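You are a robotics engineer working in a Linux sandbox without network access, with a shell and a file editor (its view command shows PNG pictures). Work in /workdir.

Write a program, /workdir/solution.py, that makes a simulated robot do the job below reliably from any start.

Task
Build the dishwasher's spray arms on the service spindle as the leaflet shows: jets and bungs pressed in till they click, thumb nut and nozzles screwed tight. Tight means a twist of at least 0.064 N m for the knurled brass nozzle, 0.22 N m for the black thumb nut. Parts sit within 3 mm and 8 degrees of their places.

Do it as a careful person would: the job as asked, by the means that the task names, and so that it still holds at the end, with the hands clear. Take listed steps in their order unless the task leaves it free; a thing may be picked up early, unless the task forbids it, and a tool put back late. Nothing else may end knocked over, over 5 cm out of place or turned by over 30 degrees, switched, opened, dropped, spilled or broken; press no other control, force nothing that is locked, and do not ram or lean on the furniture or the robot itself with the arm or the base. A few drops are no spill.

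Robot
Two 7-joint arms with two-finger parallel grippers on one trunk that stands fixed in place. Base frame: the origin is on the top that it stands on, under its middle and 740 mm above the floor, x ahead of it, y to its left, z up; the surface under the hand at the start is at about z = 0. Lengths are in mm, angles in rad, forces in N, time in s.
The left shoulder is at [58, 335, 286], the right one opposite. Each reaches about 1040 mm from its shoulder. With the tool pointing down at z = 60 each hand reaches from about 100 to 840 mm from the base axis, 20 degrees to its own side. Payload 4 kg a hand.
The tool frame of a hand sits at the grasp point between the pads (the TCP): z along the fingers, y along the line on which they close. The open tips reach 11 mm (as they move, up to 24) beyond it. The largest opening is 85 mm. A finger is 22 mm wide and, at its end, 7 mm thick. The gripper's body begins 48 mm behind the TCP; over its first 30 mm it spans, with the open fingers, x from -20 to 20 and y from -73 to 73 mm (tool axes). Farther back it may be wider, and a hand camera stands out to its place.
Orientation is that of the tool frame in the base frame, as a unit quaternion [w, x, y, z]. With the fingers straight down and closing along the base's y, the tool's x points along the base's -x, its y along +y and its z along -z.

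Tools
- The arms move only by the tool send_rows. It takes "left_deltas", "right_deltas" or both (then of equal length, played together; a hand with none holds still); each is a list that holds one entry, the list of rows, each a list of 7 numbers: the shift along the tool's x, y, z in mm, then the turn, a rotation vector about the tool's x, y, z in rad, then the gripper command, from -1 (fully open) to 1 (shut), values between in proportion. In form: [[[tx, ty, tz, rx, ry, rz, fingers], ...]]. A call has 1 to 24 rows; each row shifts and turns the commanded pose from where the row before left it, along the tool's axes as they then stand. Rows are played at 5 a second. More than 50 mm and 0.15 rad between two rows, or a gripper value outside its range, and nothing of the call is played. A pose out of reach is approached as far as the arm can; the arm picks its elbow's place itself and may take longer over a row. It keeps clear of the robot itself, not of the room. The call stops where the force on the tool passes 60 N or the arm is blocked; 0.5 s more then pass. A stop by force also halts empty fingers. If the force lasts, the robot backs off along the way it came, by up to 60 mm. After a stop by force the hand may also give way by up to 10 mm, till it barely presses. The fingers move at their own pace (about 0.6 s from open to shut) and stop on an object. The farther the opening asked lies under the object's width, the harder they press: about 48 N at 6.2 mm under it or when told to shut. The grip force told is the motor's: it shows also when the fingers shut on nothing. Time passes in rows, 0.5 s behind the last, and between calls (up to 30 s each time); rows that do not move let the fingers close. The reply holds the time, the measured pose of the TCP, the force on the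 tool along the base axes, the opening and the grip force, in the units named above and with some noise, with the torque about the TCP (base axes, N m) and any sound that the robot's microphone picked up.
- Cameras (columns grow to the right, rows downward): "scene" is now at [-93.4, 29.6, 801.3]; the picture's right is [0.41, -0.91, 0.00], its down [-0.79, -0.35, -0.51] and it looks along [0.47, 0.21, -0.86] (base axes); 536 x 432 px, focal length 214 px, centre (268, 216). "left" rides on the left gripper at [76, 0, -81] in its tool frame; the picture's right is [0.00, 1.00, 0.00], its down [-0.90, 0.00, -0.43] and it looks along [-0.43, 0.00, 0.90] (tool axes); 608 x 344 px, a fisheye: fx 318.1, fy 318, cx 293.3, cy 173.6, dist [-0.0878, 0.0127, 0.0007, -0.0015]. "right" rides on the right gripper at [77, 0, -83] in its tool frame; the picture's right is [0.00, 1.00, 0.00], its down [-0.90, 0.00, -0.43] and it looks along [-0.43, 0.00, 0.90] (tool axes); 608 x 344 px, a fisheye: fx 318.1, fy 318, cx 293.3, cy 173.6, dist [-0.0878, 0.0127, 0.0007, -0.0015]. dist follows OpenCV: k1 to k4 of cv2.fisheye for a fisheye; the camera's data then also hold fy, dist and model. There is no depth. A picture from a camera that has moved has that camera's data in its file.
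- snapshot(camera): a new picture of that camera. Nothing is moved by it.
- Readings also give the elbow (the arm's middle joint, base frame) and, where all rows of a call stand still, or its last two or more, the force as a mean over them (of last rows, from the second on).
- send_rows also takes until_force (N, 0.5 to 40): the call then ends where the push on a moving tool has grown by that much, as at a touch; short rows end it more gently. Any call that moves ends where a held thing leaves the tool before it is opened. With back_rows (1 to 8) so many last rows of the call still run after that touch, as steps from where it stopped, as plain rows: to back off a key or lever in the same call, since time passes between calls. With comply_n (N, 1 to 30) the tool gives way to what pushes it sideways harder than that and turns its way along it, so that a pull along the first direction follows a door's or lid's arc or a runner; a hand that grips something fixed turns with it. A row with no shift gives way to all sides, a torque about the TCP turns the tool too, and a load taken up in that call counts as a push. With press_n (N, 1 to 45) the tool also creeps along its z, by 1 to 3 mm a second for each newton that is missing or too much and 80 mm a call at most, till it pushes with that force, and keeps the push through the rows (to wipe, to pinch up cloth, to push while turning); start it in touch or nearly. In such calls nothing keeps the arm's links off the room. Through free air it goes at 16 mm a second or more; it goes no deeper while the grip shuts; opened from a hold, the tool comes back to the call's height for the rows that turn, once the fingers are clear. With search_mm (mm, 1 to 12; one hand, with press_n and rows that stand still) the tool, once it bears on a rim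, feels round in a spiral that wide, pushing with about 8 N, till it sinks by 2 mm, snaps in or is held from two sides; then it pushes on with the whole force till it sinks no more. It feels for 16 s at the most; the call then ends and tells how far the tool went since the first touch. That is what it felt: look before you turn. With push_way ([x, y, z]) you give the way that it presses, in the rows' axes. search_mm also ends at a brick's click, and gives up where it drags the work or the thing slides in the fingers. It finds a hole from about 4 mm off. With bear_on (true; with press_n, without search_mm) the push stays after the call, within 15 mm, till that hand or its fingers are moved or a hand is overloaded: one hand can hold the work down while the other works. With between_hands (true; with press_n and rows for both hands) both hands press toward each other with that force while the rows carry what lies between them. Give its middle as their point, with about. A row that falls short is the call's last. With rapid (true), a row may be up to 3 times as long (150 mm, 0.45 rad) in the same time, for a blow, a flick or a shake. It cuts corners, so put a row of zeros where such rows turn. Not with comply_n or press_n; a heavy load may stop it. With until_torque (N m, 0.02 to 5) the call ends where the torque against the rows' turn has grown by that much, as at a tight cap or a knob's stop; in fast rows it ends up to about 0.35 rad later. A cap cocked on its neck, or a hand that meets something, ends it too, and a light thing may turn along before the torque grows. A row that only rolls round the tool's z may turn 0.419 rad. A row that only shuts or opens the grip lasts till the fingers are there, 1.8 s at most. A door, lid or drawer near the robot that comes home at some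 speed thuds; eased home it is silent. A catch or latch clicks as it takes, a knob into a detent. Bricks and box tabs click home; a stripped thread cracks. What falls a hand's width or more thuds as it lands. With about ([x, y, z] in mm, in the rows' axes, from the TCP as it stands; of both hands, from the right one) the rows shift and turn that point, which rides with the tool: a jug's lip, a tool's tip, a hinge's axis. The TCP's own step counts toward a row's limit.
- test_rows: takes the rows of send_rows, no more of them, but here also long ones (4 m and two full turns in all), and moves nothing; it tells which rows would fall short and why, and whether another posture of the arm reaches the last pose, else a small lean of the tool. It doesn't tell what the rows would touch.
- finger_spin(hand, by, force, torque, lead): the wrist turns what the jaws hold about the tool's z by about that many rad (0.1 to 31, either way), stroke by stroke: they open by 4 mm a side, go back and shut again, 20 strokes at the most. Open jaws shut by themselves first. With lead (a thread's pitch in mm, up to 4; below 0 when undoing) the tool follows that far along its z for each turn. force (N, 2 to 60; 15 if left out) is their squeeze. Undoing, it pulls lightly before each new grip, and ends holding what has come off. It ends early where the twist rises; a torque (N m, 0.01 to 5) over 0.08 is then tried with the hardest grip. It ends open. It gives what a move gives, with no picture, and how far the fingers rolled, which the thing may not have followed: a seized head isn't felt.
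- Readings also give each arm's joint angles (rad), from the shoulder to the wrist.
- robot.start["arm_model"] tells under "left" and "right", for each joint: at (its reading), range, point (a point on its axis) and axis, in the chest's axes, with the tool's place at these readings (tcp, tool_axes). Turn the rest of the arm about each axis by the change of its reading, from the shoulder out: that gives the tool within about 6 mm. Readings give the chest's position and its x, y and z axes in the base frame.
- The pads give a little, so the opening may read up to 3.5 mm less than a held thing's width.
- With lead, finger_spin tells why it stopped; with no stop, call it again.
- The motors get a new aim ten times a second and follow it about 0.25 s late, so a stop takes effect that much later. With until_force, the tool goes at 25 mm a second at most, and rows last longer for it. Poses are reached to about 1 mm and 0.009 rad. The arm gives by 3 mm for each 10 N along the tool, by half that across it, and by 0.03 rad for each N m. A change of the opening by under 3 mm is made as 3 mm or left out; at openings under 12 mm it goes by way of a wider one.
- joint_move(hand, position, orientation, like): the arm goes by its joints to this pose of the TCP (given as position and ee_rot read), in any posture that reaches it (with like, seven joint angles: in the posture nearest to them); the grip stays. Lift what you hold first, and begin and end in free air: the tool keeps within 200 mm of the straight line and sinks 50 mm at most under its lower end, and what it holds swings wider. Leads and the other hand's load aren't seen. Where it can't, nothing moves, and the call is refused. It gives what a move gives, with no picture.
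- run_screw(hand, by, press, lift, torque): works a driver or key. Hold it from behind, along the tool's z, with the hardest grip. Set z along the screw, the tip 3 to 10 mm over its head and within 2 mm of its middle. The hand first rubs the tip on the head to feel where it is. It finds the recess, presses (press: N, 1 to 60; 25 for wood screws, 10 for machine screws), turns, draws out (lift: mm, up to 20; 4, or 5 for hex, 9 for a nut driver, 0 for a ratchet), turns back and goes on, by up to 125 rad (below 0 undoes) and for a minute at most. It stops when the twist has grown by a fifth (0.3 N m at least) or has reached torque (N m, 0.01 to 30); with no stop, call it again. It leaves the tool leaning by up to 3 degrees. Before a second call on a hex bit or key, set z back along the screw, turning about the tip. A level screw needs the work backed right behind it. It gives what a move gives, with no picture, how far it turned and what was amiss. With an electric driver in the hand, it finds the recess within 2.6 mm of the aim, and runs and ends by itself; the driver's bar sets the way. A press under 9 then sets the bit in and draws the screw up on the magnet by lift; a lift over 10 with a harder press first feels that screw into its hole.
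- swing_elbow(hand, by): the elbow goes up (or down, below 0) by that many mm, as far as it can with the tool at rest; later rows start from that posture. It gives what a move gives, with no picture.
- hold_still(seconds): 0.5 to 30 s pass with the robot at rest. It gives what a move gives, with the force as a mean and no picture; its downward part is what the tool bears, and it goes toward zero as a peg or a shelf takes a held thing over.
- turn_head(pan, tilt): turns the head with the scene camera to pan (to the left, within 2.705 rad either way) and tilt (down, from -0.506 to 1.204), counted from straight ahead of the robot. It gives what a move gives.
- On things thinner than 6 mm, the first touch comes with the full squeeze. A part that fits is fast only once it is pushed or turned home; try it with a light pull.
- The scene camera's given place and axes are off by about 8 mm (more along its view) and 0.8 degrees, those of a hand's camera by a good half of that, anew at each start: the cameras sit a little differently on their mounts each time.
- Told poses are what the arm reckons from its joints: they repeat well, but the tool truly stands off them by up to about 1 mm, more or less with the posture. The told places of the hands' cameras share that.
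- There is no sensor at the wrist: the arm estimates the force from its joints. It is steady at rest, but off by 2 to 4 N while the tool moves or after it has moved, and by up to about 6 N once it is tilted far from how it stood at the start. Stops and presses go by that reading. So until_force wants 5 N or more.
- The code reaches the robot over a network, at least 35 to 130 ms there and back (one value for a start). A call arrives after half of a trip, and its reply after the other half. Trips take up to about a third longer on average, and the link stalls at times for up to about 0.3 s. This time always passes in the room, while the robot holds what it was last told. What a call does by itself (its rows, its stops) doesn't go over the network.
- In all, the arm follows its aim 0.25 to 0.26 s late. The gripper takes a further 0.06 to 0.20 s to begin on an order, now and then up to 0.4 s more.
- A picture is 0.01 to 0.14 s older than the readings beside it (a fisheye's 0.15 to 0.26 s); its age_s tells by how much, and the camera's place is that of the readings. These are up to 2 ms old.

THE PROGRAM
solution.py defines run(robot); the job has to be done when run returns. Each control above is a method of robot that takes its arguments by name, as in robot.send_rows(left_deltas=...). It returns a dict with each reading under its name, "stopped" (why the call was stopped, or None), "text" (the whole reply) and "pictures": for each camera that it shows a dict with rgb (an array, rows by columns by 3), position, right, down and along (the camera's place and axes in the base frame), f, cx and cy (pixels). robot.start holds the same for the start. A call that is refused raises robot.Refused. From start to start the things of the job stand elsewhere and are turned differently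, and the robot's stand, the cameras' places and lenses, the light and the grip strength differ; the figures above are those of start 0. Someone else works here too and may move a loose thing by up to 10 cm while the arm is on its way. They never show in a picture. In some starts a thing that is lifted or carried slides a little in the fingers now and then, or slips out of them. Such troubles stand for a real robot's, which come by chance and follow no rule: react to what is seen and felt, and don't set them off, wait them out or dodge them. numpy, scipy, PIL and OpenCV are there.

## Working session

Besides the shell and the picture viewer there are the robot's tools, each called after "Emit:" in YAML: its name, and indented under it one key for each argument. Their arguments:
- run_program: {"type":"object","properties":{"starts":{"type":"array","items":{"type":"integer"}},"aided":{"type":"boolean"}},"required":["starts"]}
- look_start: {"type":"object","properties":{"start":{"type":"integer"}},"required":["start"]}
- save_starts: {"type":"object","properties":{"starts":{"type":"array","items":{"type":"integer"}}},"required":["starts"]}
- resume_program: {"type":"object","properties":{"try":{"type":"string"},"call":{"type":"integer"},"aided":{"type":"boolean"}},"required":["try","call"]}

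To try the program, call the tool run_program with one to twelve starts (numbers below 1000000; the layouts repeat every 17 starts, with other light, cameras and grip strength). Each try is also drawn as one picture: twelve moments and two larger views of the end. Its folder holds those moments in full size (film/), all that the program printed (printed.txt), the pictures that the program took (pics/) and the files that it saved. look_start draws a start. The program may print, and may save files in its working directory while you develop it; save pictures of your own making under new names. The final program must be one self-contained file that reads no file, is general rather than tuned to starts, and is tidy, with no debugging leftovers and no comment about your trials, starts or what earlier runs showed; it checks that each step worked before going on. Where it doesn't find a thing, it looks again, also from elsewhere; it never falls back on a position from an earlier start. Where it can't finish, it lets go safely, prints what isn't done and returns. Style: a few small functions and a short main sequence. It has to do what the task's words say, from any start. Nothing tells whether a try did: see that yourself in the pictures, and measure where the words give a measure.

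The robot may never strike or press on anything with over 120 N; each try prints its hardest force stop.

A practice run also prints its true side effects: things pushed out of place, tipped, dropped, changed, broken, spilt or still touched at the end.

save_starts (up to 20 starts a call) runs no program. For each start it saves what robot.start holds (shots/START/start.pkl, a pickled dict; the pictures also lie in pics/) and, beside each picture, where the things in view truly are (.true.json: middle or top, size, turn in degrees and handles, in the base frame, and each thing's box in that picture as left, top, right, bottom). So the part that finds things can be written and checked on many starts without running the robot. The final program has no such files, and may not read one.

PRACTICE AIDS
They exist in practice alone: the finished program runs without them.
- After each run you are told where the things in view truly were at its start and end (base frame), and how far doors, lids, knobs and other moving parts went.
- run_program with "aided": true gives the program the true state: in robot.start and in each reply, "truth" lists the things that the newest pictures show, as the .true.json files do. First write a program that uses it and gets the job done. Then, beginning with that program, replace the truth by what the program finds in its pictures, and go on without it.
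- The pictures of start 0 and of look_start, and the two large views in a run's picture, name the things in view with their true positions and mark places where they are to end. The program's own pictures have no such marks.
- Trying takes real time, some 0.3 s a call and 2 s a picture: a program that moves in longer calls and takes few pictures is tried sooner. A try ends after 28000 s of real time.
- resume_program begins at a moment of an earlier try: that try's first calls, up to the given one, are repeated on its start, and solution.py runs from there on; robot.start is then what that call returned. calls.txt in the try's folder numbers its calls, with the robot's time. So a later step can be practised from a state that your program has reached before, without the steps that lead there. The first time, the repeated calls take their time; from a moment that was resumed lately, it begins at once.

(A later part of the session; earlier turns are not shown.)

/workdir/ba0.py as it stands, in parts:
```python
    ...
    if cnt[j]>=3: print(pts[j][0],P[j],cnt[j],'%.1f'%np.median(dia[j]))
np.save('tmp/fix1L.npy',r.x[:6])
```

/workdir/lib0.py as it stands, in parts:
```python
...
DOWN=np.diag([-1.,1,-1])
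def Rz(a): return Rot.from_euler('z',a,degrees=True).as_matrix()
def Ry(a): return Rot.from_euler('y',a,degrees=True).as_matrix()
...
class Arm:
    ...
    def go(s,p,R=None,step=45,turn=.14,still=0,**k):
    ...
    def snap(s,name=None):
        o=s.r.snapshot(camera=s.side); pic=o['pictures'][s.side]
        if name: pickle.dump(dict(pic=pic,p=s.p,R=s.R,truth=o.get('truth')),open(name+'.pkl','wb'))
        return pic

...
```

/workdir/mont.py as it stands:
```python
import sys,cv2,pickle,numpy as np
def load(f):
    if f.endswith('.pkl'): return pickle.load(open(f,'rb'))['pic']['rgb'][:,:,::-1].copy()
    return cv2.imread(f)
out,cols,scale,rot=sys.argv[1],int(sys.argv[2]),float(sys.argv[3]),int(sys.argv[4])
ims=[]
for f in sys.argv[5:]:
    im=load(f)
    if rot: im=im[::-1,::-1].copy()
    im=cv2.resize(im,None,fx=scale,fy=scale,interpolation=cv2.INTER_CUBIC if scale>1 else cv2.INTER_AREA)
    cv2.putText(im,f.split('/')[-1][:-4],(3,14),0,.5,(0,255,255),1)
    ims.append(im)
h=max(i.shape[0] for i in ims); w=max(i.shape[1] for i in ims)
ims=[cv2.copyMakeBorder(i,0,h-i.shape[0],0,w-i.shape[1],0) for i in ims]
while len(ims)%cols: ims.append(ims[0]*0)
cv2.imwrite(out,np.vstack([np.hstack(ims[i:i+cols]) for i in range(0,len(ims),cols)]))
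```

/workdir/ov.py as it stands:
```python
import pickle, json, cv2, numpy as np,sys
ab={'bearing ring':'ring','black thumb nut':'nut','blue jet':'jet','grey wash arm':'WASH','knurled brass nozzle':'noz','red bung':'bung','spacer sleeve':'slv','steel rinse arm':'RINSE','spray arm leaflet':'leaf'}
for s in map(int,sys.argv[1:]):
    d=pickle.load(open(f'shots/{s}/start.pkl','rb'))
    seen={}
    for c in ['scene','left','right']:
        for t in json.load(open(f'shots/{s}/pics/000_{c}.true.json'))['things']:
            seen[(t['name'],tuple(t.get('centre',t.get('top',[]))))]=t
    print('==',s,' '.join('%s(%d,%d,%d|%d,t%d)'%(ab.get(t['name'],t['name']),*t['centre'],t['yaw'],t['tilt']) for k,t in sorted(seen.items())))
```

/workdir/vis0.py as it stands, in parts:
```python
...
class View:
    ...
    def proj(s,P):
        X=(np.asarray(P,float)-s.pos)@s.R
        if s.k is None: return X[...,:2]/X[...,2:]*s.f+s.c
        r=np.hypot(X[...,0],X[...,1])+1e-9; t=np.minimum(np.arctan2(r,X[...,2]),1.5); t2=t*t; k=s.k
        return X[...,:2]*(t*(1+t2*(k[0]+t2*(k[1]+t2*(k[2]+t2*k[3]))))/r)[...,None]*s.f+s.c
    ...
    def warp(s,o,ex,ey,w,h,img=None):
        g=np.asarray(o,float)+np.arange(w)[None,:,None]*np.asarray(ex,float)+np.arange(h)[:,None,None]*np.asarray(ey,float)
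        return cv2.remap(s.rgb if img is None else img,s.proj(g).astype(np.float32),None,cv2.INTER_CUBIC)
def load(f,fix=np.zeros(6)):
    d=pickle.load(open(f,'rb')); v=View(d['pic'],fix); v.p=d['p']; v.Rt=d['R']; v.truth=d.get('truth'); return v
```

```bash
cd /workdir; cat > meas.py <<'E'
from vis0 import *
fix=np.load('tmp/fix1L.npy')
def plane(f,o,ex,ey,w,h,s,step=10,gamma=.6,fx=None):
    v=load(f,fix if fx is None else fx); ex=np.array(ex,float); ey=np.array(ey,float); o=np.array(o,float)
    im=v.warp(o,ex/s,ey/s,int(w*s),int(h*s))[:,:,::-1]
    im=(255*(im/255.)**gamma).astype(np.uint8).copy(); ov=im.copy()
    a0=o@ex; b0=o@ey
    for a in np.arange(np.ceil(a0/step)*step,a0+w,step):
        x=int(round((a-a0)*s)); cv2.line(ov,(x,0),(x,im.shape[0]),(0,255,255),1)
    for b in np.arange(np.ceil(b0/step)*step,b0+h,step):
        y=int(round((b-b0)*s)); cv2.line(ov,(0,y),(im.shape[1],y),(0,255,255),1)
    im=cv2.addWeighted(im,.8,ov,.2,0)
    for a in np.arange(np.ceil(a0/step/2)*step*2,a0+w,step*2): cv2.putText(im,'%d'%abs(a),(int((a-a0)*s)-10,10),0,.35,(0,0,255),1)
    for b in np.arange(np.ceil(b0/step/2)*step*2,b0+h,step*2): cv2.putText(im,'%d'%abs(b),(0,int((b-b0)*s)+4),0,.35,(0,0,255),1)
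    return im
if __name__=='__main__':
    A=plane('runs/004_start1/a1.pkl',[310,10,8],[0,1,0],[1,0,0],380,180,4)
    B=plane('runs/003_start1/l11.pkl',[390,260,130],[0,-1,0],[0,0,-1],120,140,4)
    C=plane('runs/005_start1/c9.pkl',[330,192,130],[1,0,0],[0,0,-1],140,140,4)
    D=plane('runs/004_start1/a3.pkl',[330,192,130],[1,0,0],[0,0,-1],120,140,4)
    cv2.imwrite('tmp/a.png',np.vstack([A,np.hstack([B,C,D])]))
E
python3 meas.py
```

```text
(no output)
```

View /workdir/tmp/a.png

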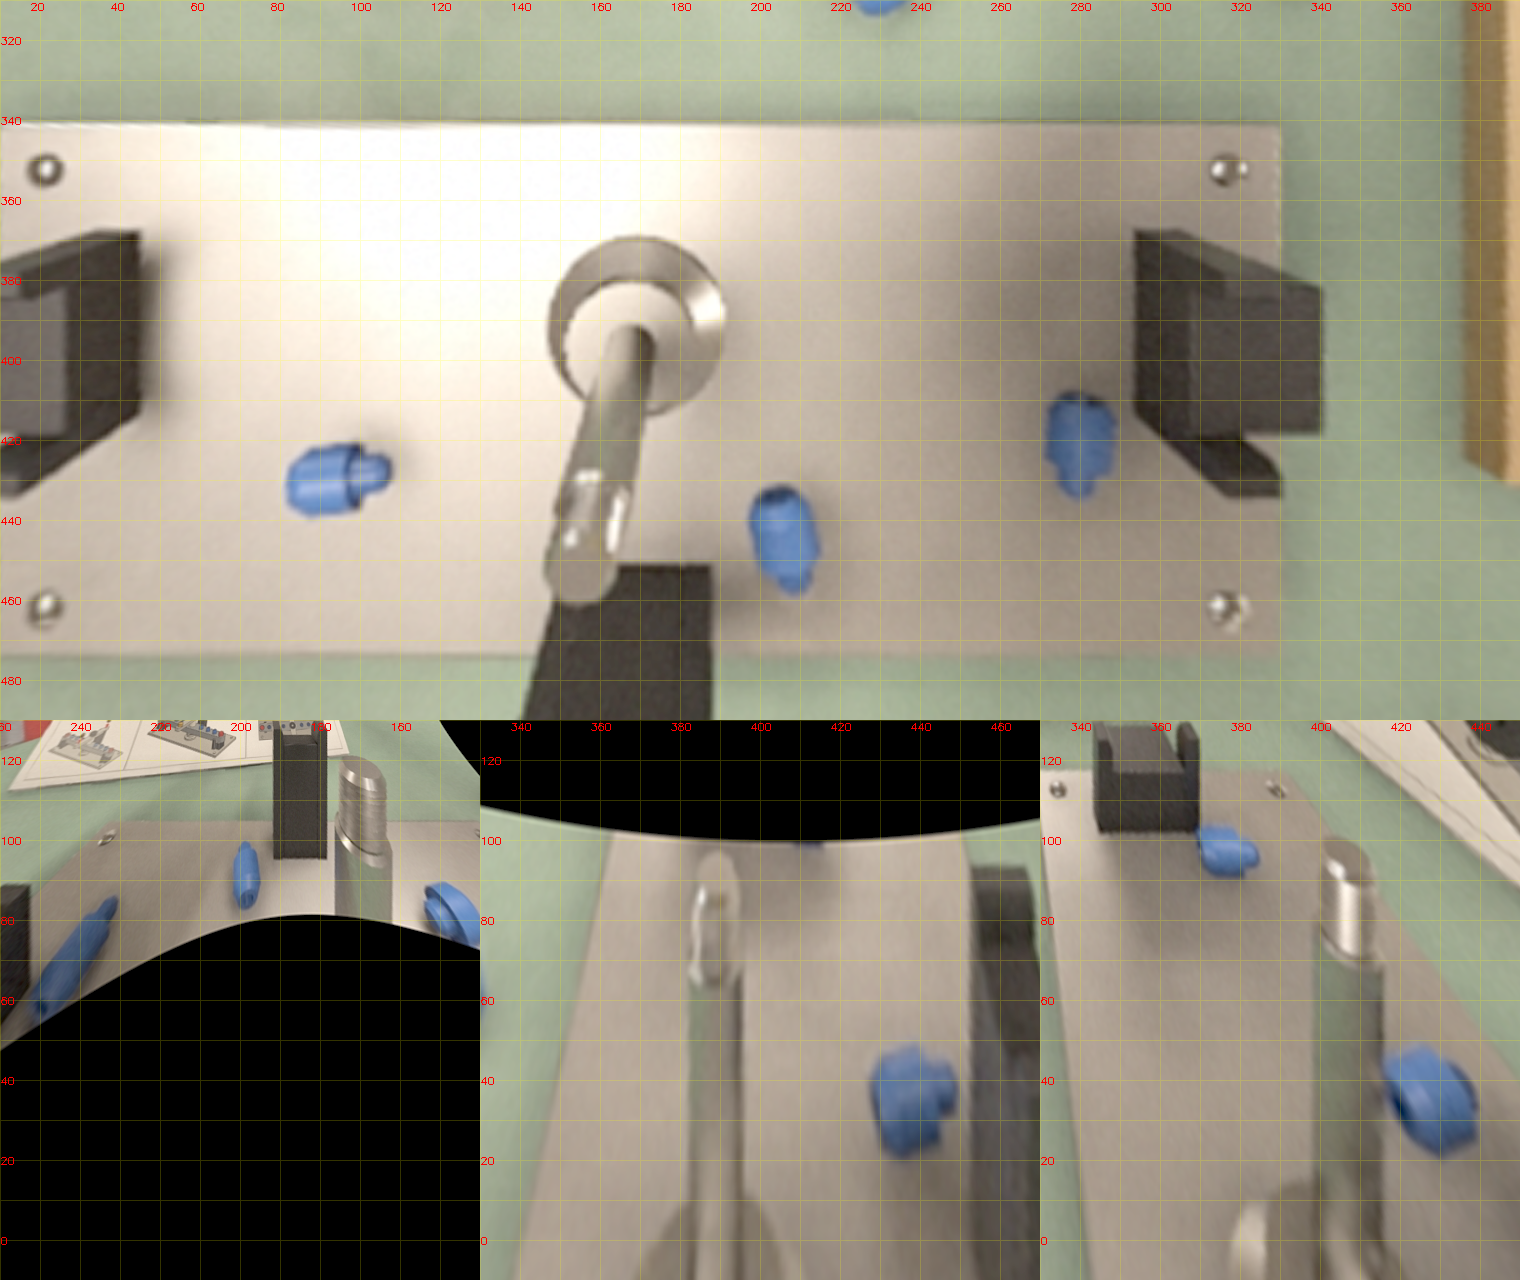

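```bash
cd /workdir; python3 - <<'E'
from meas import *
B=plane('runs/003_start1/l11.pkl',[390,200,130],[0,-1,0],[0,0,-1],60,130,5)
B2=plane('runs/003_start1/l11.pkl',[451,200,130],[0,-1,0],[0,0,-1],60,130,5)
D=plane('runs/004_start1/a3.pkl',[360,169.5,130],[1,0,0],[0,0,-1],120,130,5)
E=plane('runs/005_start1/c18.pkl',[360,169.5,130],[1,0,0],[0,0,-1],60,130,5)
top=np.hstack([B,B2,D,E])
a=plane('runs/004_start1/a3.pkl',[360,293.5,70],[1,0,0],[0,0,-1],60,75,5)
b=plane('runs/004_start1/a1.pkl',[360,293.5,70],[1,0,0],[0,0,-1],60,75,5)
c=plane('runs/004_start1/a2.pkl',[360,280,42],[0,1,0],[1,0,0],60,75,5)
d=plane('runs/004_start1/a3.pkl',[360,0,42],[0,1,0],[1,0,0],60,75,5)
e=plane('runs/005_start1/c3.pkl',[430,140,105],[0,1,0],[1,0,0],60,75,5)
cv2.imwrite('tmp/a.png',np.vstack([top,np.hstack([a,b,c,d,e])]))
E
```

```text
(no output)
```

View /workdir/tmp/a.png

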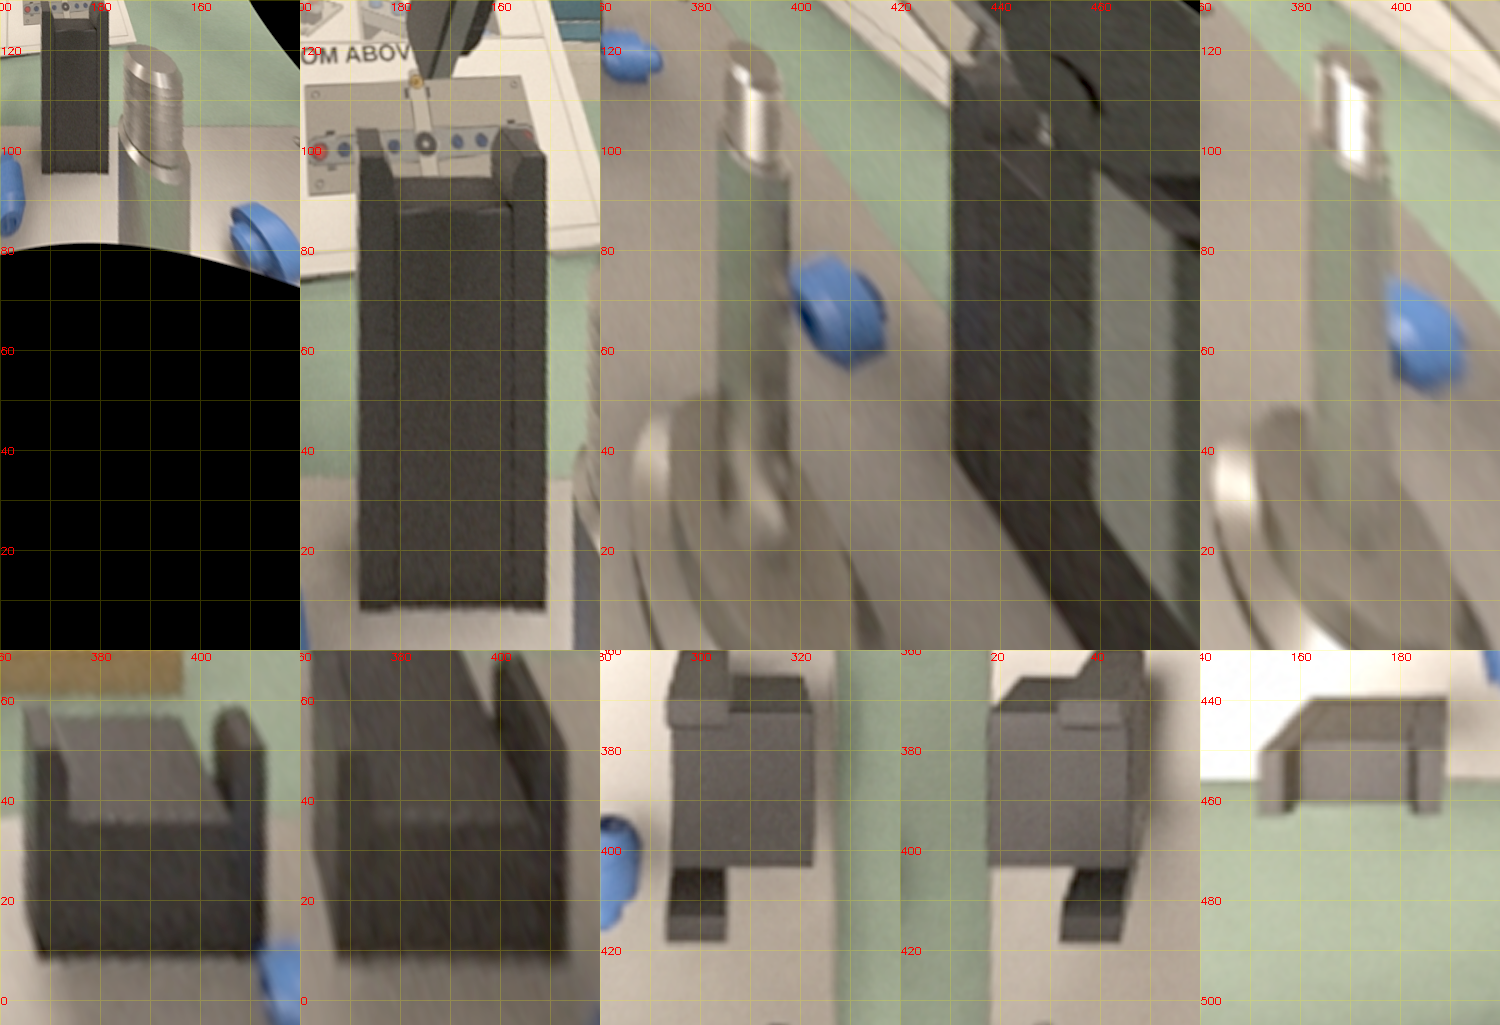

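```bash
cd /workdir; cat > solution.py <<'E'
import sys; sys.path.insert(0,'/workdir')
from lib0 import *; from kin0 import *
np.set_printoptions(precision=3,suppress=True,linewidth=150)
def run(robot):
    L=Arm(robot,'left'); Rr=Arm(robot,'right')
    def cam(A,name,c,yaw,tilt=0):
        R=Rz(yaw)@Ry(tilt)@DOWN
        p=np.array(c,float)-R@[76,0,-81]
        A.go([A.cp[0],A.cp[1],max(A.cp[2],150)]); A.go([p[0],p[1],max(p[2],150)],R); o=A.go(p,R,still=2); A.snap(name)
    cam(L,'j',[273,544,110],20,15)
    cam(L,'j2',[273,544,110],70,15)
    cam(L,'bung',[384,630,60],90,-35) if 0 else None
    R=Rz(20)@Ry(-40)@DOWN
    L.go([340,530,150]); L.go([340,531,150],R); L.go([340,531,45],R,still=2); L.snap('bung'); L.go([340,531,150])
    L.go([350,500,300],Rz(60)@DOWN)
    cam(Rr,'n',[386,-223,115],60,15)
    cam(Rr,'ring',[395,-112,115],60,15)
    cam(Rr,'nut',[317,-42,125],90,15)
    cam(Rr,'slv',[279,108,135],90,15)
    cam(Rr,'rin',[311,-192,200],60,20)
    cam(Rr,'rin2',[311,-120,130],90,15)
    cam(Rr,'wash',[210,134,250],90,20)
    cam(Rr,'blk',[400,100,330],90,20)
    cam(Rr,'blk2',[400,0,330],160,20)
    cam(Rr,'blk3',[400,0,330],20,20)
E
```

```text
(no output)
```

Emit:
run_program:
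  starts: [1]

```text
start 1: the program ran to its end; ended at 64 s after 54 calls; force stops 0; side effects: none; picture: runs/006_start1/film.png
truly, at the start (base frame, mm): bearing ring middle [395.0, -112.0, 5.0], turned -52.0 degrees; grey wash arm middle [210.0, 134.0, 11.0], turned -86.0 degrees; spacer sleeve middle [279.0, 108.0, 15.0], turned 171.0 degrees; steel rinse arm middle [311.0, -192.0, 7.0], turned 90.0 degrees; blue jet middle [302.0, 234.0, 8.0], turned 123.0 degrees; blue jet middle [273.0, 544.0, 8.0], turned 40.0 degrees; blue jet middle [418.0, 278.0, 16.0], turned -94.0 degrees; blue jet middle [295.0, 331.0, 8.0], turned -122.0 degrees; blue jet middle [441.0, 207.0, 16.0], turned 14.0 degrees; blue jet middle [425.0, 99.0, 16.0], turned 98.0 degrees; red bung middle [384.0, 547.0, 11.0], turned -129.0 degrees; red bung middle [190.0, 375.0, 11.0], turned 110.0 degrees; knurled brass nozzle middle [422.0, -26.0, 9.0], turned 105.0 degrees; knurled brass nozzle middle [386.0, -223.0, 10.0], turned 164.0 degrees; black thumb nut middle [317.0, -42.0, 9.0], turned 148.0 degrees; spray arm leaflet middle [632.0, 286.0, 133.0], turned -82.0 degrees
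truly, at the end (base frame, mm): bearing ring middle [395.0, -112.0, 5.0], turned -52.0 degrees; grey wash arm middle [210.0, 134.0, 11.0], turned -86.0 degrees; spacer sleeve middle [279.0, 108.0, 15.0], turned 171.0 degrees; steel rinse arm middle [311.0, -192.0, 7.0], turned 90.0 degrees; blue jet middle [302.0, 234.0, 8.0], turned 123.0 degrees; blue jet middle [273.0, 544.0, 8.0], turned 40.0 degrees; blue jet middle [418.0, 278.0, 16.0], turned -94.0 degrees; blue jet middle [295.0, 331.0, 8.0], turned -122.0 degrees; blue jet middle [441.0, 207.0, 16.0], turned 14.0 degrees; blue jet middle [425.0, 99.0, 16.0], turned 98.0 degrees; red bung middle [384.0, 547.0, 11.0], turned -129.0 degrees; red bung middle [190.0, 375.0, 11.0], turned 110.0 degrees; knurled brass nozzle middle [422.0, -26.0, 9.0], turned 105.0 degrees; knurled brass nozzle middle [386.0, -223.0, 10.0], turned 164.0 degrees; black thumb nut middle [317.0, -42.0, 9.0], turned 148.0 degrees; spray arm leaflet middle [632.0, 286.0, 133.0], turned -82.0 degrees
SHORT [340.5 531.2 148.6] [340. 531.  45.] left hand out of reach, approached as far as the arm can: row 1 (row 1: joint 4 at its end (1 is at the shoulder); short by 34.0 mm and 0.0 rad) | left joints allow a turn about the tool's z of: [1.047, -6.283]
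SHORT [309.  158.7 190. ] [400.    143.713 227.891] right hand out of reach, approached as far as the arm can: row 3 (row 3: joint 6, 7 at its end (1 is at the shoulder); short by 16.0 mm and 0.0 rad) | right joints allow a turn about the tool's z of: [6.283, 0.0]
SHORT [311.9 157.5 191.7] [400.    143.713 227.891] right hand out of reach, approached as far as the arm can: row 1 (row 1: joint 6, 7 at its end (1 is at the shoulder); short by 30.0 mm and 0.0 rad) | right joints allow a turn about the tool's z of: [6.283, 0.0]
SHORT [312.7 153.2 191.9] [358.923  14.951 227.891] right hand out of reach, approached as far as the arm can: row 1 (row 1: joint 6, 7 at its end (1 is at the shoulder); short by 14.0 mm and 0.105 rad) | right joints allow a turn about the tool's z of: [6.283, 0.0]
SHORT [312.  150.2 192.1] [358.923  14.951 227.891] right hand out of reach, approached as far as the arm can: row 1 (row 1: joint 6, 7 at its end (1 is at the shoulder); short by 13.0 mm and 0.105 rad) | right joints allow a turn about the tool's z of: [6.283, 0.0]
```

```bash
cd /workdir; python3 - <<'E'
from meas import *
R='runs/006_start1/'
def cut(f,c,az,half=16,s=10,fx=None,gamma=.7):
    v=load(f,fix if fx is None else fx); c=np.array(c,float)
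    a=np.array([np.cos(np.radians(az)),np.sin(np.radians(az)),0]) if az is not None else np.array([0,0,1.])
    b=np.cross(a,c-v.pos); b/=np.linalg.norm(b)
    im=v.warp(c-half*a-half*b,a/s,b/s,2*half*s,2*half*s)[:,:,::-1]
    im=(255*(im/255.)**gamma).astype(np.uint8).copy(); ov=im.copy()
    for k in range(0,2*half,2):
        col=(0,255,255) if (k-half)%10 else (0,0,255)
        cv2.line(ov,(k*s,0),(k*s,999),col,1); cv2.line(ov,(0,k*s),(999,k*s),col,1)
    return cv2.addWeighted(im,.75,ov,.25,0)
def crop(f,P,fx=np.zeros(6),r=53):
    v=load(f,fx); u=v.proj(P).astype(int); im=cv2.getRectSubPix(v.rgb,(2*r,2*r),tuple(map(float,u)))
    return cv2.resize((255*(im/255.)**.7).astype(np.uint8)[:,:,::-1],(320,320),interpolation=cv2.INTER_CUBIC)
z=np.zeros(6)
r1=[cut(R+'j.pkl',[273,544,8],40),cut(R+'j2.pkl',[273,544,8],40),cut(R+'n.pkl',[386,-223,9.5],164,fx=z),cut(R+'bung.pkl',[384,547,11],None),cut('runs/003_start1/l9.pkl',[384,547,11],None)]
r2=[crop(R+'ring.pkl',[395,-112,9],r=60),crop(R+'nut.pkl',[317,-42,18],r=60),crop(R+'slv.pkl',[279,108,30],r=60),crop(R+'rin2.pkl',[311,-107,14]),crop('runs/004_start1/a10.pkl',[214,88.5,22],fix,30)]
cv2.imwrite('tmp/a.png',np.vstack([np.hstack(r1),np.hstack(r2)]))
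# gripper
out=[]
for g,ax in [('g1',0),('g2',1),('g4',1)]:
    p,Rt,w=pickle.load(open('runs/005_start1/%sL.pkl'%g,'rb'))
    v=load('runs/005_start1/%s.pkl'%g); s=3
    im=v.warp(p+Rt@(np.eye(3)[ax]*-100+[0,0,-140]),Rt[:,ax]/s,Rt[:,2]/s,200*s,180*s)[:,:,::-1]
    im=(255*(im/255.)**.5).astype(np.uint8).copy(); ov=im.copy()
    for k in range(0,200,10):
        col=(0,255,255) if k%50 else (0,0,255)
        cv2.line(ov,(k*s,0),(k*s,999),col,1); cv2.line(ov,(0,(k-10)*s),(999,(k-10)*s),col,1)
    out.append(cv2.addWeighted(im,.75,ov,.25,0))
cv2.imwrite('tmp/b.png',np.hstack(out))
E
```

```text
(no output)
```

View /workdir/tmp/a.png

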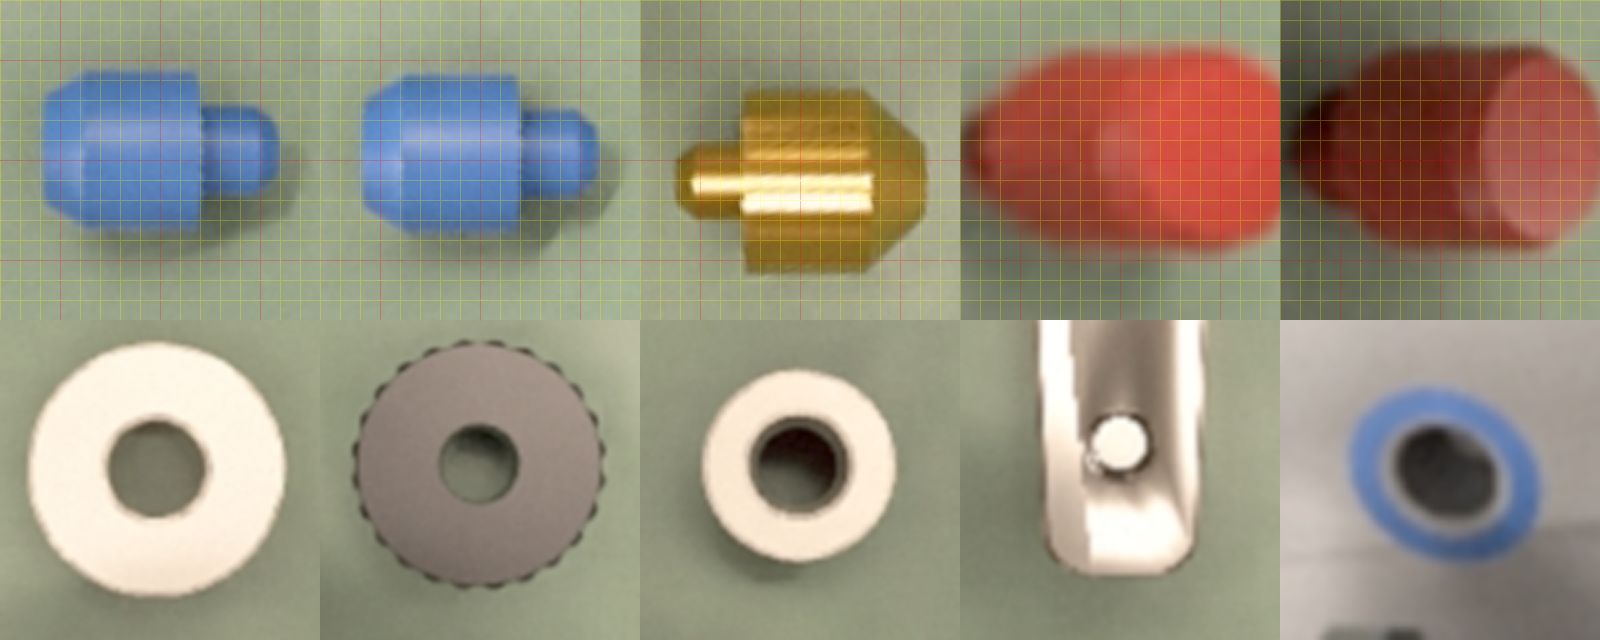

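View /workdir/tmp/b.png

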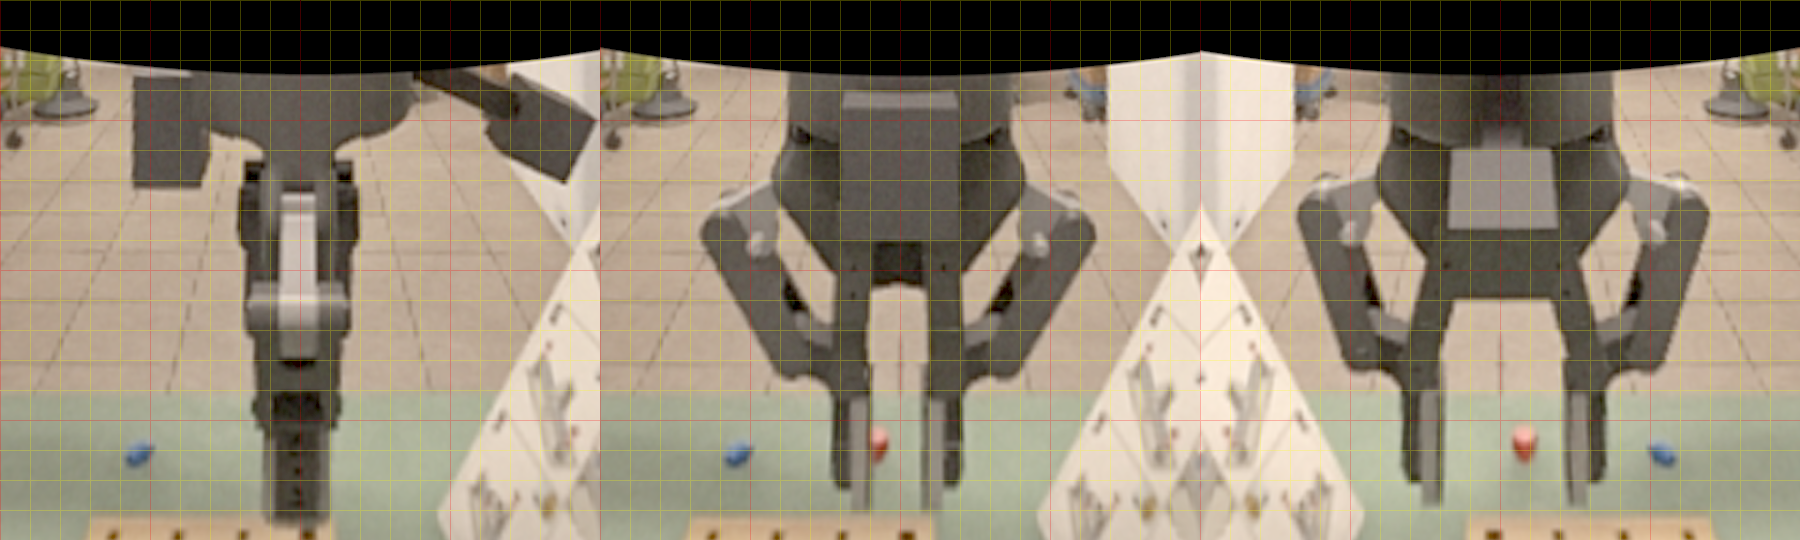

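```bash
cd /workdir
mkdir -p src; cat > src/a_geom.py <<'E'
"""Builds the dishwasher's spray arm set on the service spindle.

Lengths are in mm, angles in degrees unless they belong to joints, poses are 4 x 4 matrices.
A part's own frame has its origin in the middle of its lower end and z along its axis.
"""
from itertools import product

import cv2
import numpy as np
from scipy import ndimage
from scipy.spatial.transform import Rotation

UP = np.array([0.0, 0.0, 1.0])


class Setback(Exception):
    """A step did not work out; it may be tried again."""


# ---------------------------------------------------------------- poses and solids

def shift(x=0.0, y=0.0, z=0.0):
    pose = np.eye(4)
    pose[:3, 3] = x, y, z
    return pose


def turn(axis, degrees):
    pose = np.eye(4)
    i, j = {"x": (1, 2), "y": (2, 0), "z": (0, 1)}[axis]
    c, s = np.cos(np.radians(degrees)), np.sin(np.radians(degrees))
    pose[i, i], pose[i, j], pose[j, i], pose[j, j] = c, -s, s, c
    return pose


def frame(position, rotation):
    pose = np.eye(4)
    pose[:3, :3], pose[:3, 3] = rotation, position
    return pose


def apply(pose, points):
    return np.asarray(points, float) @ np.swapaxes(pose[..., :3, :3], -1, -2) + (
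        pose[..., None, :3, 3] if pose.ndim > 2 else pose[:3, 3])


def unit(vector):
    return vector / (np.linalg.norm(vector, axis=-1, keepdims=True) + 1e-12)


def heading(vector):
    return np.degrees(np.arctan2(vector[1], vector[0]))


def angle(a, b):
    return np.degrees(np.arccos(np.clip(unit(a) @ unit(b), -1, 1)))


inv = np.linalg.inv
DOWN = turn("y", 180)


def box(x, y, z):
    """A solid is (pose of its middle, half sizes, radius by which it is rounded about z)."""
    return shift(*np.mean([x, y, z], 1)), np.abs(np.diff([x, y, z]).ravel()) / 2, 0.0


def rod(radius, z):
    return shift(z=np.mean(z)), np.array([0, 0, (z[1] - z[0]) / 2]), radius


def placed(pose, solids):
    return [(pose @ middle, half, radius) for middle, half, radius in solids]


def clearance(balls, solids):
    """The least gap between balls (rows of x, y, z, radius) and solids, told up to 30 mm."""
    balls = balls.reshape(-1, 4)
    low, high = (balls[:, :3] - balls[:, 3:]).min(0), (balls[:, :3] + balls[:, 3:]).max(0)
    least = 30.0
    for middle, half, radius in solids:
        span = np.abs(middle[:3, :3]) @ (half + [radius, radius, 0]) + least
        if (middle[:3, 3] + span < low).any() or (middle[:3, 3] - span > high).any():
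            continue
        d = np.abs((balls[:, :3] - middle[:3, 3]) @ middle[:3, :3]) - half
        side = np.hypot(*np.maximum(d[:, :2], 0).T) + np.minimum(d[:, :2].max(1), 0) - radius
        gap = np.hypot(np.maximum(side, 0), np.maximum(d[:, 2], 0)) + np.minimum(np.maximum(side, d[:, 2]), 0)
        least = min(least, (gap - balls[:, 3]).min())
    return least


def fill(x, y, z, radius):
    """Balls that fill a box."""
    steps = [np.linspace(a + radius, b - radius, int(np.ceil((b - a - 2 * radius) / (1.5 * radius))) + 1)
             if b - a > 2 * radius else [(a + b) / 2] for a, b in (x, y, z)]
    return np.array([[*p, radius] for p in product(*steps)])


def carried(poses, balls):
    points = apply(np.asarray(poses), balls[:, :3])
    return np.concatenate([points, np.broadcast_to(balls[:, 3:], points[..., :1].shape)], -1)


E
cat > src/b_arm.py <<'E'
# ---------------------------------------------------------------- the arms

PAD = 11.0          # half the width of a finger
FULL = 85.0         # the widest opening
HAND = np.vstack([fill((-20, 20), (-44, 44), (-95, -46), 8), fill((-58, -30), (-20, 20), (-118, -76), 7),
                  fill((40, 100), (-16, 16), (-122, -77), 8), fill((-52, 85), (-52, 52), (-185, -130), 24),
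                  [[0, 0, -122, 42], [0, 0, -200, 48], [0, 0, -250, 48]]])


def reach(opening):
    """How far the finger tips stand beyond the TCP."""
    return np.sqrt(57 ** 2 - (opening / 2 - 6) ** 2) - 32.8


@lru_cache(None)
def hand_balls(opening):
    """The hand as balls in the tool's frame."""
    y, z = opening / 2, reach(opening)
    link = [fill((-19, 19), (b - 16, b), (c - 8, c + 8), 8)
            for b, c in np.linspace((y + 30, z - 46), (67 + opening / 11, -64), 5)]
    finger = np.vstack([fill((-PAD, PAD), (y, y + 7), (z - 10, z), 1.75),
                        fill((-PAD, PAD), (y, y + 13.5), (z - 35, z - 7), 3.4),
                        fill((-16, 16), (y, y + 24), (z - 56, z - 33), 6), *link])
    return np.vstack([finger, finger * [1, -1, 1, 1], HAND])


class Arm:
    """One arm: its kinematics, its readings and its moves."""

    def __init__(self, robot, side):
        self.robot, self.side = robot, side
        model = robot.start["arm_model"][side]
        points = np.array(model["point"]) + robot.start["chest position"]
        self.low, self.high = np.array(model["range"]).T
        self.shoulder = np.array([*points[0, :2], points[1, 2]])
        self.upper, self.fore = np.linalg.norm(points[[3, 5]] - points[[1, 3]], axis=1)
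        self.hand = np.linalg.norm(np.add(model["tcp"], robot.start["chest position"]) - points[5])
        self.sign, along = np.ones(7), [UP, points[3] - points[1], points[5] - points[3], points[6] - points[5]]
        self.sign[::2] = np.sign(np.sum(np.array(model["axis"])[::2] * along, 1))
        self.lens = np.zeros(6)
        self.load = None
        self.read(robot.start)
        self.asked = FULL

    def read(self, reply):
        self.reply = reply
        w, x, y, z = reply[self.side + "_ee_rot"]
        self.pose = frame(reply[self.side + "_position"], Rotation.from_quat([x, y, z, w]).as_matrix())
        self.joints = np.array(reply[self.side + "_joint angles"])
        self.force = np.array(reply[self.side + "_force"])
        self.opening = reply[self.side + "_opening"]
        return reply

    def forward(self, joints):
        """Elbow, wrist and tool pose for rows of joint angles."""
        q = np.atleast_2d(joints) * self.sign
        upper = Rotation.from_euler("ZYZ", q[:, :3])
        fore = upper * Rotation.from_euler("Y", q[:, 3:4])
        tool = fore * Rotation.from_euler("ZYZ", q[:, 4:] + [0, 0, np.pi])
        elbow = self.shoulder + upper.apply(UP) * self.upper
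        wrist = elbow + fore.apply(UP) * self.fore
        poses = np.tile(np.eye(4), (len(q), 1, 1))
        poses[:, :3, :3], poses[:, :3, 3] = tool.as_matrix(), wrist + tool.apply(UP) * self.hand
        return elbow, wrist, poses

    def postures(self, pose):
        """Joint angles for a tool pose, one row per elbow swivel and branch, and what each costs."""
        line = pose[:3, 3] - pose[:3, 2] * self.hand - self.shoulder
        far = np.linalg.norm(line)
        if not self.upper - self.fore + 1 < far < self.upper + self.fore - 12:
            return None
        swivel = np.radians(np.arange(-60, 61, 12.0))
        along = (self.upper ** 2 - self.fore ** 2 + far ** 2) / (2 * far)
        side = unit(np.cross(UP, line))
        out = np.outer(np.cos(swivel), np.cross(line / far, side)) + np.outer(np.sin(swivel), side)
        elbow = line / far * along + out * np.sqrt(self.upper ** 2 - along ** 2)
        z, fore = unit(elbow), unit(line - elbow)
        y = unit(np.cross(z, fore))
        bend = np.arccos(np.sum(z * fore, 1))
        first = zyz(np.stack([np.cross(y, z), y, z], 2))
        last = zyz(np.stack([np.cross(y, fore), y, fore], 1) @ pose[:3, :3] * [-1, -1, 1])
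        q = np.vstack([np.column_stack([a, bend, b]) for a in first for b in last]) * self.sign
        q = (q + np.pi) % (2 * np.pi) - np.pi
        room = np.minimum(q - self.low, self.high - q).min(1)
        cost = (np.tile(swivel, 4) ** 2 + 0.15 * q[:, 2] ** 2 + 0.1 * q[:, 4] ** 2
                + 8 * np.maximum(0.3 - room, 0) + 6 * np.maximum(0.35 - np.abs(q[:, 5]), 0))
        return q, np.where(room > 0.06, cost, np.inf)

    def posture(self, poses, solids, start):
        """The best joint angles at the first of some poses, such that the others follow smoothly."""
        found = [self.postures(pose) for pose in poses]
        if any(f is None for f in found):
            return None, np.inf
        q = np.array([f[0] for f in found])
        cost = np.max([f[1] for f in found], 0) + 0.35 * np.abs(q[0] - start).max(1)
        if len(poses) > 1:
            cost[np.abs(np.diff(q, axis=0)).max((0, 2)) > 0.7] = np.inf
        for best in np.argsort(cost)[:6]:
            if np.isfinite(cost[best]) and clearance(self.link_balls(q[:, best]), solids) > 8:
                return q[0, best], cost[best]
        return None, np.inf

    def link_balls(self, joints):
        elbow, wrist, _ = self.forward(joints)
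        points = np.concatenate([np.linspace((self.shoulder + elbow) / 2, elbow, 5), np.linspace(elbow, wrist, 7)])
        return np.concatenate([points, np.full(points[..., :1].shape, 52.0)], -1)

    def solids(self):
        """This arm as it stands, as an obstacle for the other."""
        elbow, wrist, poses = self.forward(self.joints)
        ends = [self.shoulder, elbow[0], wrist[0], poses[0, :3, 3]]
        return [(frame(a, Rotation.align_vectors([b - a], [UP])[0].as_matrix()) @ middle, half, radius)
                for a, b, wide in zip(ends, ends[1:], (70, 70, 105))
                for middle, half, radius in [rod(wide, (-50, np.linalg.norm(b - a) + 50))]]

    def send(self, rows, **options):
        fingers = 1 - 2 * self.asked / FULL
        rows = [[*map(float, row), float(fingers)] for row in rows]
        return self.read(self.robot.send_rows(**{self.side + "_deltas": [rows]}, **options))

    def rows_to(self, pose, step):
        way = inv(self.pose) @ pose
        spin = Rotation.from_matrix(way[:3, :3]).as_rotvec()
        n = int(np.ceil(max(np.linalg.norm(way[:3, 3]) / step, np.linalg.norm(spin) / 0.12, 1)))
        return [[*Rotation.from_rotvec(-spin * i / n).apply(way[:3, 3] / n), *spin / n] for i in range(n)]

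    def glide(self, pose, step=30, **options):
        """Goes straight to a pose; tells whether it got there."""
        rows = self.rows_to(pose, step)
        for i in range(0, len(rows), 24):
            if self.send(rows[i:i + 24], **options)["stopped"]:
                return False
        return np.linalg.norm(self.pose[:3, 3] - pose[:3, 3]) < 2.5

    def nudge(self, way, step=10, **options):
        """Shifts the tool by a vector in the base frame."""
        return self.glide(shift(*way) @ self.pose, step, **options)

    def fingers(self, opening):
        self.asked = float(np.clip(opening, 0, FULL))
        self.send(np.zeros((1, 6)))

    def jump(self, pose, joints):
        x, y, z, w = Rotation.from_matrix(pose[:3, :3]).as_quat().tolist()
        return self.read(self.robot.joint_move(hand=self.side, position=pose[:3, 3].tolist(),
                                               orientation=[w, x, y, z], like=joints.tolist()))


def zyz(m):
    """Both sets of z-y-z Euler angles of rotation matrices."""
    a = np.column_stack([np.arctan2(m[:, 1, 2], m[:, 0, 2]), np.arccos(np.clip(m[:, 2, 2], -1, 1)),
                         np.arctan2(m[:, 2, 1], -m[:, 2, 0])])
    return a, a * [1, -1, 1] + [np.pi, 0, np.pi]


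E
sed -i 's/^from itertools import product/from functools import lru_cache\nfrom itertools import product/' src/a_geom.py
cat src/a_geom.py src/b_arm.py > core.py; python3 - <<'E'
import sys,pickle,time; sys.path.insert(0,'/workdir')
from core import *
np.set_printoptions(precision=2,suppress=True,linewidth=150)
class R: pass
for s in (0,1,6):
    r=R(); r.start=pickle.load(open(f'/workdir/shots/{s}/start.pkl','rb'))
    for side in ('left','right'):
        a=Arm(r,side); e,w,T=a.forward(a.joints); print(a.sign,a.upper,a.fore,a.hand,(T[0]-a.pose)[:3,3],np.abs(T[0]-a.pose)[:3,:3].max(), e-r.start[side+'_elbow'])
        q,c=a.posture([a.pose],[],a.joints); print(q,c,np.abs(a.forward(q)[2][0]-a.pose).max())
t=time.time()
for i in range(100): a.posture([a.pose,a.pose],[],a.joints)
print((time.time()-t)*10,'ms', len(hand_balls(30)))
E
```

```text
[-1.  1.  1.  1.  1.  1.  1.] 420.7548098358473 314.40760168927216 309.5003231016084 [-4.3  -1.65  0.48] 0.0013762584300514031 [[-0.11 -6.68 -0.34]]
[-0.65  0.15  0.    1.44  0.    1.55 -2.5 ] 0.119 5.7411853049416095e-12
[ 1.  1. -1.  1. -1.  1. -1.] 420.735748421738 314.4383882416395 309.5005492725336 [ 0.95 -0.87 -0.34] 0.0017775334150003429 [[-3.56  3.1   0.09]]
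[0.88 0.46 0.   1.38 0.   1.3  2.26] 0.0012820306734977053 2.4442670110147446e-12
[-1.  1.  1.  1.  1.  1.  1.] 420.8396487974962 314.4703006644666 309.5001453957655 [14.38  0.26 -5.98] 0.002777350754446281 [[10.55 -5.26 -3.26]]
[-0.57  0.38 -1.02  1.52  0.32  1.42  2.68] 0.4430638627024914 1.5916157281026244e-12
[ 1.  1. -1.  1. -1.  1. -1.] 420.86067765948394 314.3678259618818 309.49999999999994 [ 6.42  1.33 -2.14] 0.001044371343722803 [[ 2.58  6.42 -1.28]]
[ 0.06  0.3  -0.56  1.4   0.16  1.49  2.52] 0.10032392570499003 3.126388037344441e-12
[-1.  1.  1.  1.  1.  1.  1.] 420.77586670340304 314.391921015792 309.50008077543373 [-1.7  -1.25 -0.19] 0.0011349957160816891 [[ 5.38 -0.67  0.23]]
[-1.56  0.08  0.    1.62  0.    1.44 -1.58] 0.0287 9.890754881780595e-12
[ 1.  1. -1.  1. -1.  1. -1.] 420.8205555815923 314.36230690081146 309.5008077533886 [ 0.02 -1.2   1.13] 0.0013720781845296208 [[-4.28  2.72  0.4 ]]
[ 0.84  0.39  0.    1.29 -0.    1.47  2.3 ] 0.030450223550663465 3.126388037344441e-12
0.687718391418457 ms 681
```

```bash
cd /workdir; cat > ex1.py <<'E'
import sys,pickle; sys.path.insert(0,'/workdir')
from core import *
np.set_printoptions(precision=2,suppress=True,linewidth=150)
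def extra(o):
    return ' | '.join(l for l in o['text'].split('\n') if not l.startswith(('left_','right_','chest','head','time')) and 'joints allow' not in l)
def rep(A,tag):
    o=A.reply; print('%6.1f'%o['time'],tag,A.pose[:3,3],'F',A.force,'M',np.array(o[A.side+'_wrist_torque']),'w',A.opening,o[A.side+'_grasp_force'],'stop:',o['stopped'],'|',extra(o))
def snap(A,name):
    o=A.robot.snapshot(camera=A.side); pickle.dump(dict(pic=o['pictures'][A.side],p=A.pose[:3,3],R=A.pose[:3,:3],truth=o.get('truth'),w=A.opening),open(name+'.pkl','wb')); return o
def truth(A,name,word,near=None):
    o=snap(A,name)
    for t in o.get('truth',[]):
        if word in t['name'] and (near is None or np.linalg.norm(np.array(t['centre'])[:2]-near[:2])<25): print('   truth',t['name'],t['centre'],t['yaw'],t['tilt'],t['foot_top_z'])
def transit(A,poses,z=190):
    p=poses[0]
    if A.pose[2,3]<z-5: A.nudge([0,0,z-A.pose[2,3]],40)
    top=shift(z=max(0,z-p[2,3]))@p
    q,c=A.posture([top]+poses,[],A.joints)
    if q is None: raise Exception('no ik')
    t=A.reply['time']; q0=A.joints; A.jump(top,q); print('   jump %.1fs'%(A.reply['time']-t),'dq',q-q0,'err',A.joints-q); q1=A.joints
    ok=A.glide(p,40); print('   glide',ok,A.joints-q1,(A.pose-p)[:3,3])
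def best(A,cands):
    cs=[A.posture([shift(z=max(0,190-c[2,3]))@c,shift(z=30)@c,c],[],A.joints)[1] for c in cands]; return int(np.argmin(cs))
def pick(A,T,w,open_=14):
    transit(A,[shift(z=40)@T,T]); A.fingers(w+open_); A.glide(T,10); rep(A,'at grasp'); A.fingers(0); rep(A,'closed'); A.nudge([0,0,40],20); rep(A,'lifted')
def side_grip(phi,r,sB,w):
    c,s=np.cos(np.radians(phi)),np.sin(np.radians(phi))
    return shift(-(r-1)+11*c,0,sB+11*s)@turn('y',phi)@DOWN@shift(z=-reach(w))
def top_grip(z,w,x=0): return shift(x,0,z)@DOWN@shift(z=-reach(w))
def lying(x,y,z,yaw,L):
    h=-np.array([np.cos(np.radians(yaw)),np.sin(np.radians(yaw)),0])
    return frame(np.array([x,y,z])-h*L/2,np.array([UP,np.cross(h,UP),h]).T)
S=shift(390,169.5,0)
def steps(A,n,dz,tag):
    for i in range(n): A.send([[*(A.pose[:3,:3].T@[0,0,dz]),0,0,0],np.zeros(6),np.zeros(6)]); rep(A,tag)
E
cat > solution.py <<'E'
import sys; sys.path.insert(0,'/workdir')
from ex1 import *
def run(robot):
    L=Arm(robot,'left'); R=Arm(robot,'right')
    transit(R,[shift(300,-560,330)@turn('z',150)@DOWN])
    # table touch
    T=shift(330,10,40)@turn('z',130)@DOWN
    transit(L,[T]); L.fingers(16); L.nudge([0,0,-25],3,until_force=5); rep(L,'touch'); L.send(np.zeros((3,6))); rep(L,'still'); steps(L,2,-2,'down'); steps(L,5,2,'up')
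    # ring
    G=top_grip(1,34); P=shift(395,-112,0)@turn('z',90)
    pick(L,P@G,34)
    T=S@shift(z=125)@turn('z',90)@G; transit(L,[T]); truth(L,'ring_hover','ring')
    L.glide(S@shift(z=50)@turn('z',90)@G,5,until_force=6); rep(L,'ring down'); L.fingers(48); rep(L,'open'); L.nudge([0,0,80],20); truth(L,'ring_done','ring')
    # wash arm
    W=shift(210.5,133.3,0)@turn('z',94.5); G=top_grip(8,40,40)
    transit(L,[shift(z=40)@W@shift(-40)@top_grip(8,40)])
    G=top_grip(8,40,-40)
    pick(L,W@G,40)
    T=S@shift(z=125)@turn('z',90)@G; transit(L,[T]); truth(L,'wash_hover','wash')
    L.glide(S@shift(z=33)@turn('z',90)@G,5,until_force=6); rep(L,'wash down'); L.fingers(54); rep(L,'open'); L.nudge([0,0,80],20); truth(L,'wash_done','wash')
    # jet
    G=side_grip(72,8,8.5,16); P=lying(273,544,8,40,23.4)
    pick(L,P@G,16); truth(L,'jet_lift','jet',P[:3,3])
    H=S@shift(0,113,58)
    c=[H@turn('z',a)@G for a in (120,135,150,165,180,195,210,225,240)]; k=best(L,c); print(k); T=c[k]
    transit(L,[shift(z=35)@T,T]); truth(L,'jet_hover','jet',H[:3,3])
    L.glide(shift(z=3)@T,10); rep(L,'above'); truth(L,'jet_near','jet',H[:3,3])
    L.nudge([0,0,-14],2,until_force=5); rep(L,'touch'); truth(L,'jet_touch','jet',H[:3,3])
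    steps(L,8,-1.5,'push'); truth(L,'jet_pushed','jet',H[:3,3])
E
```

```text
(no output)
```

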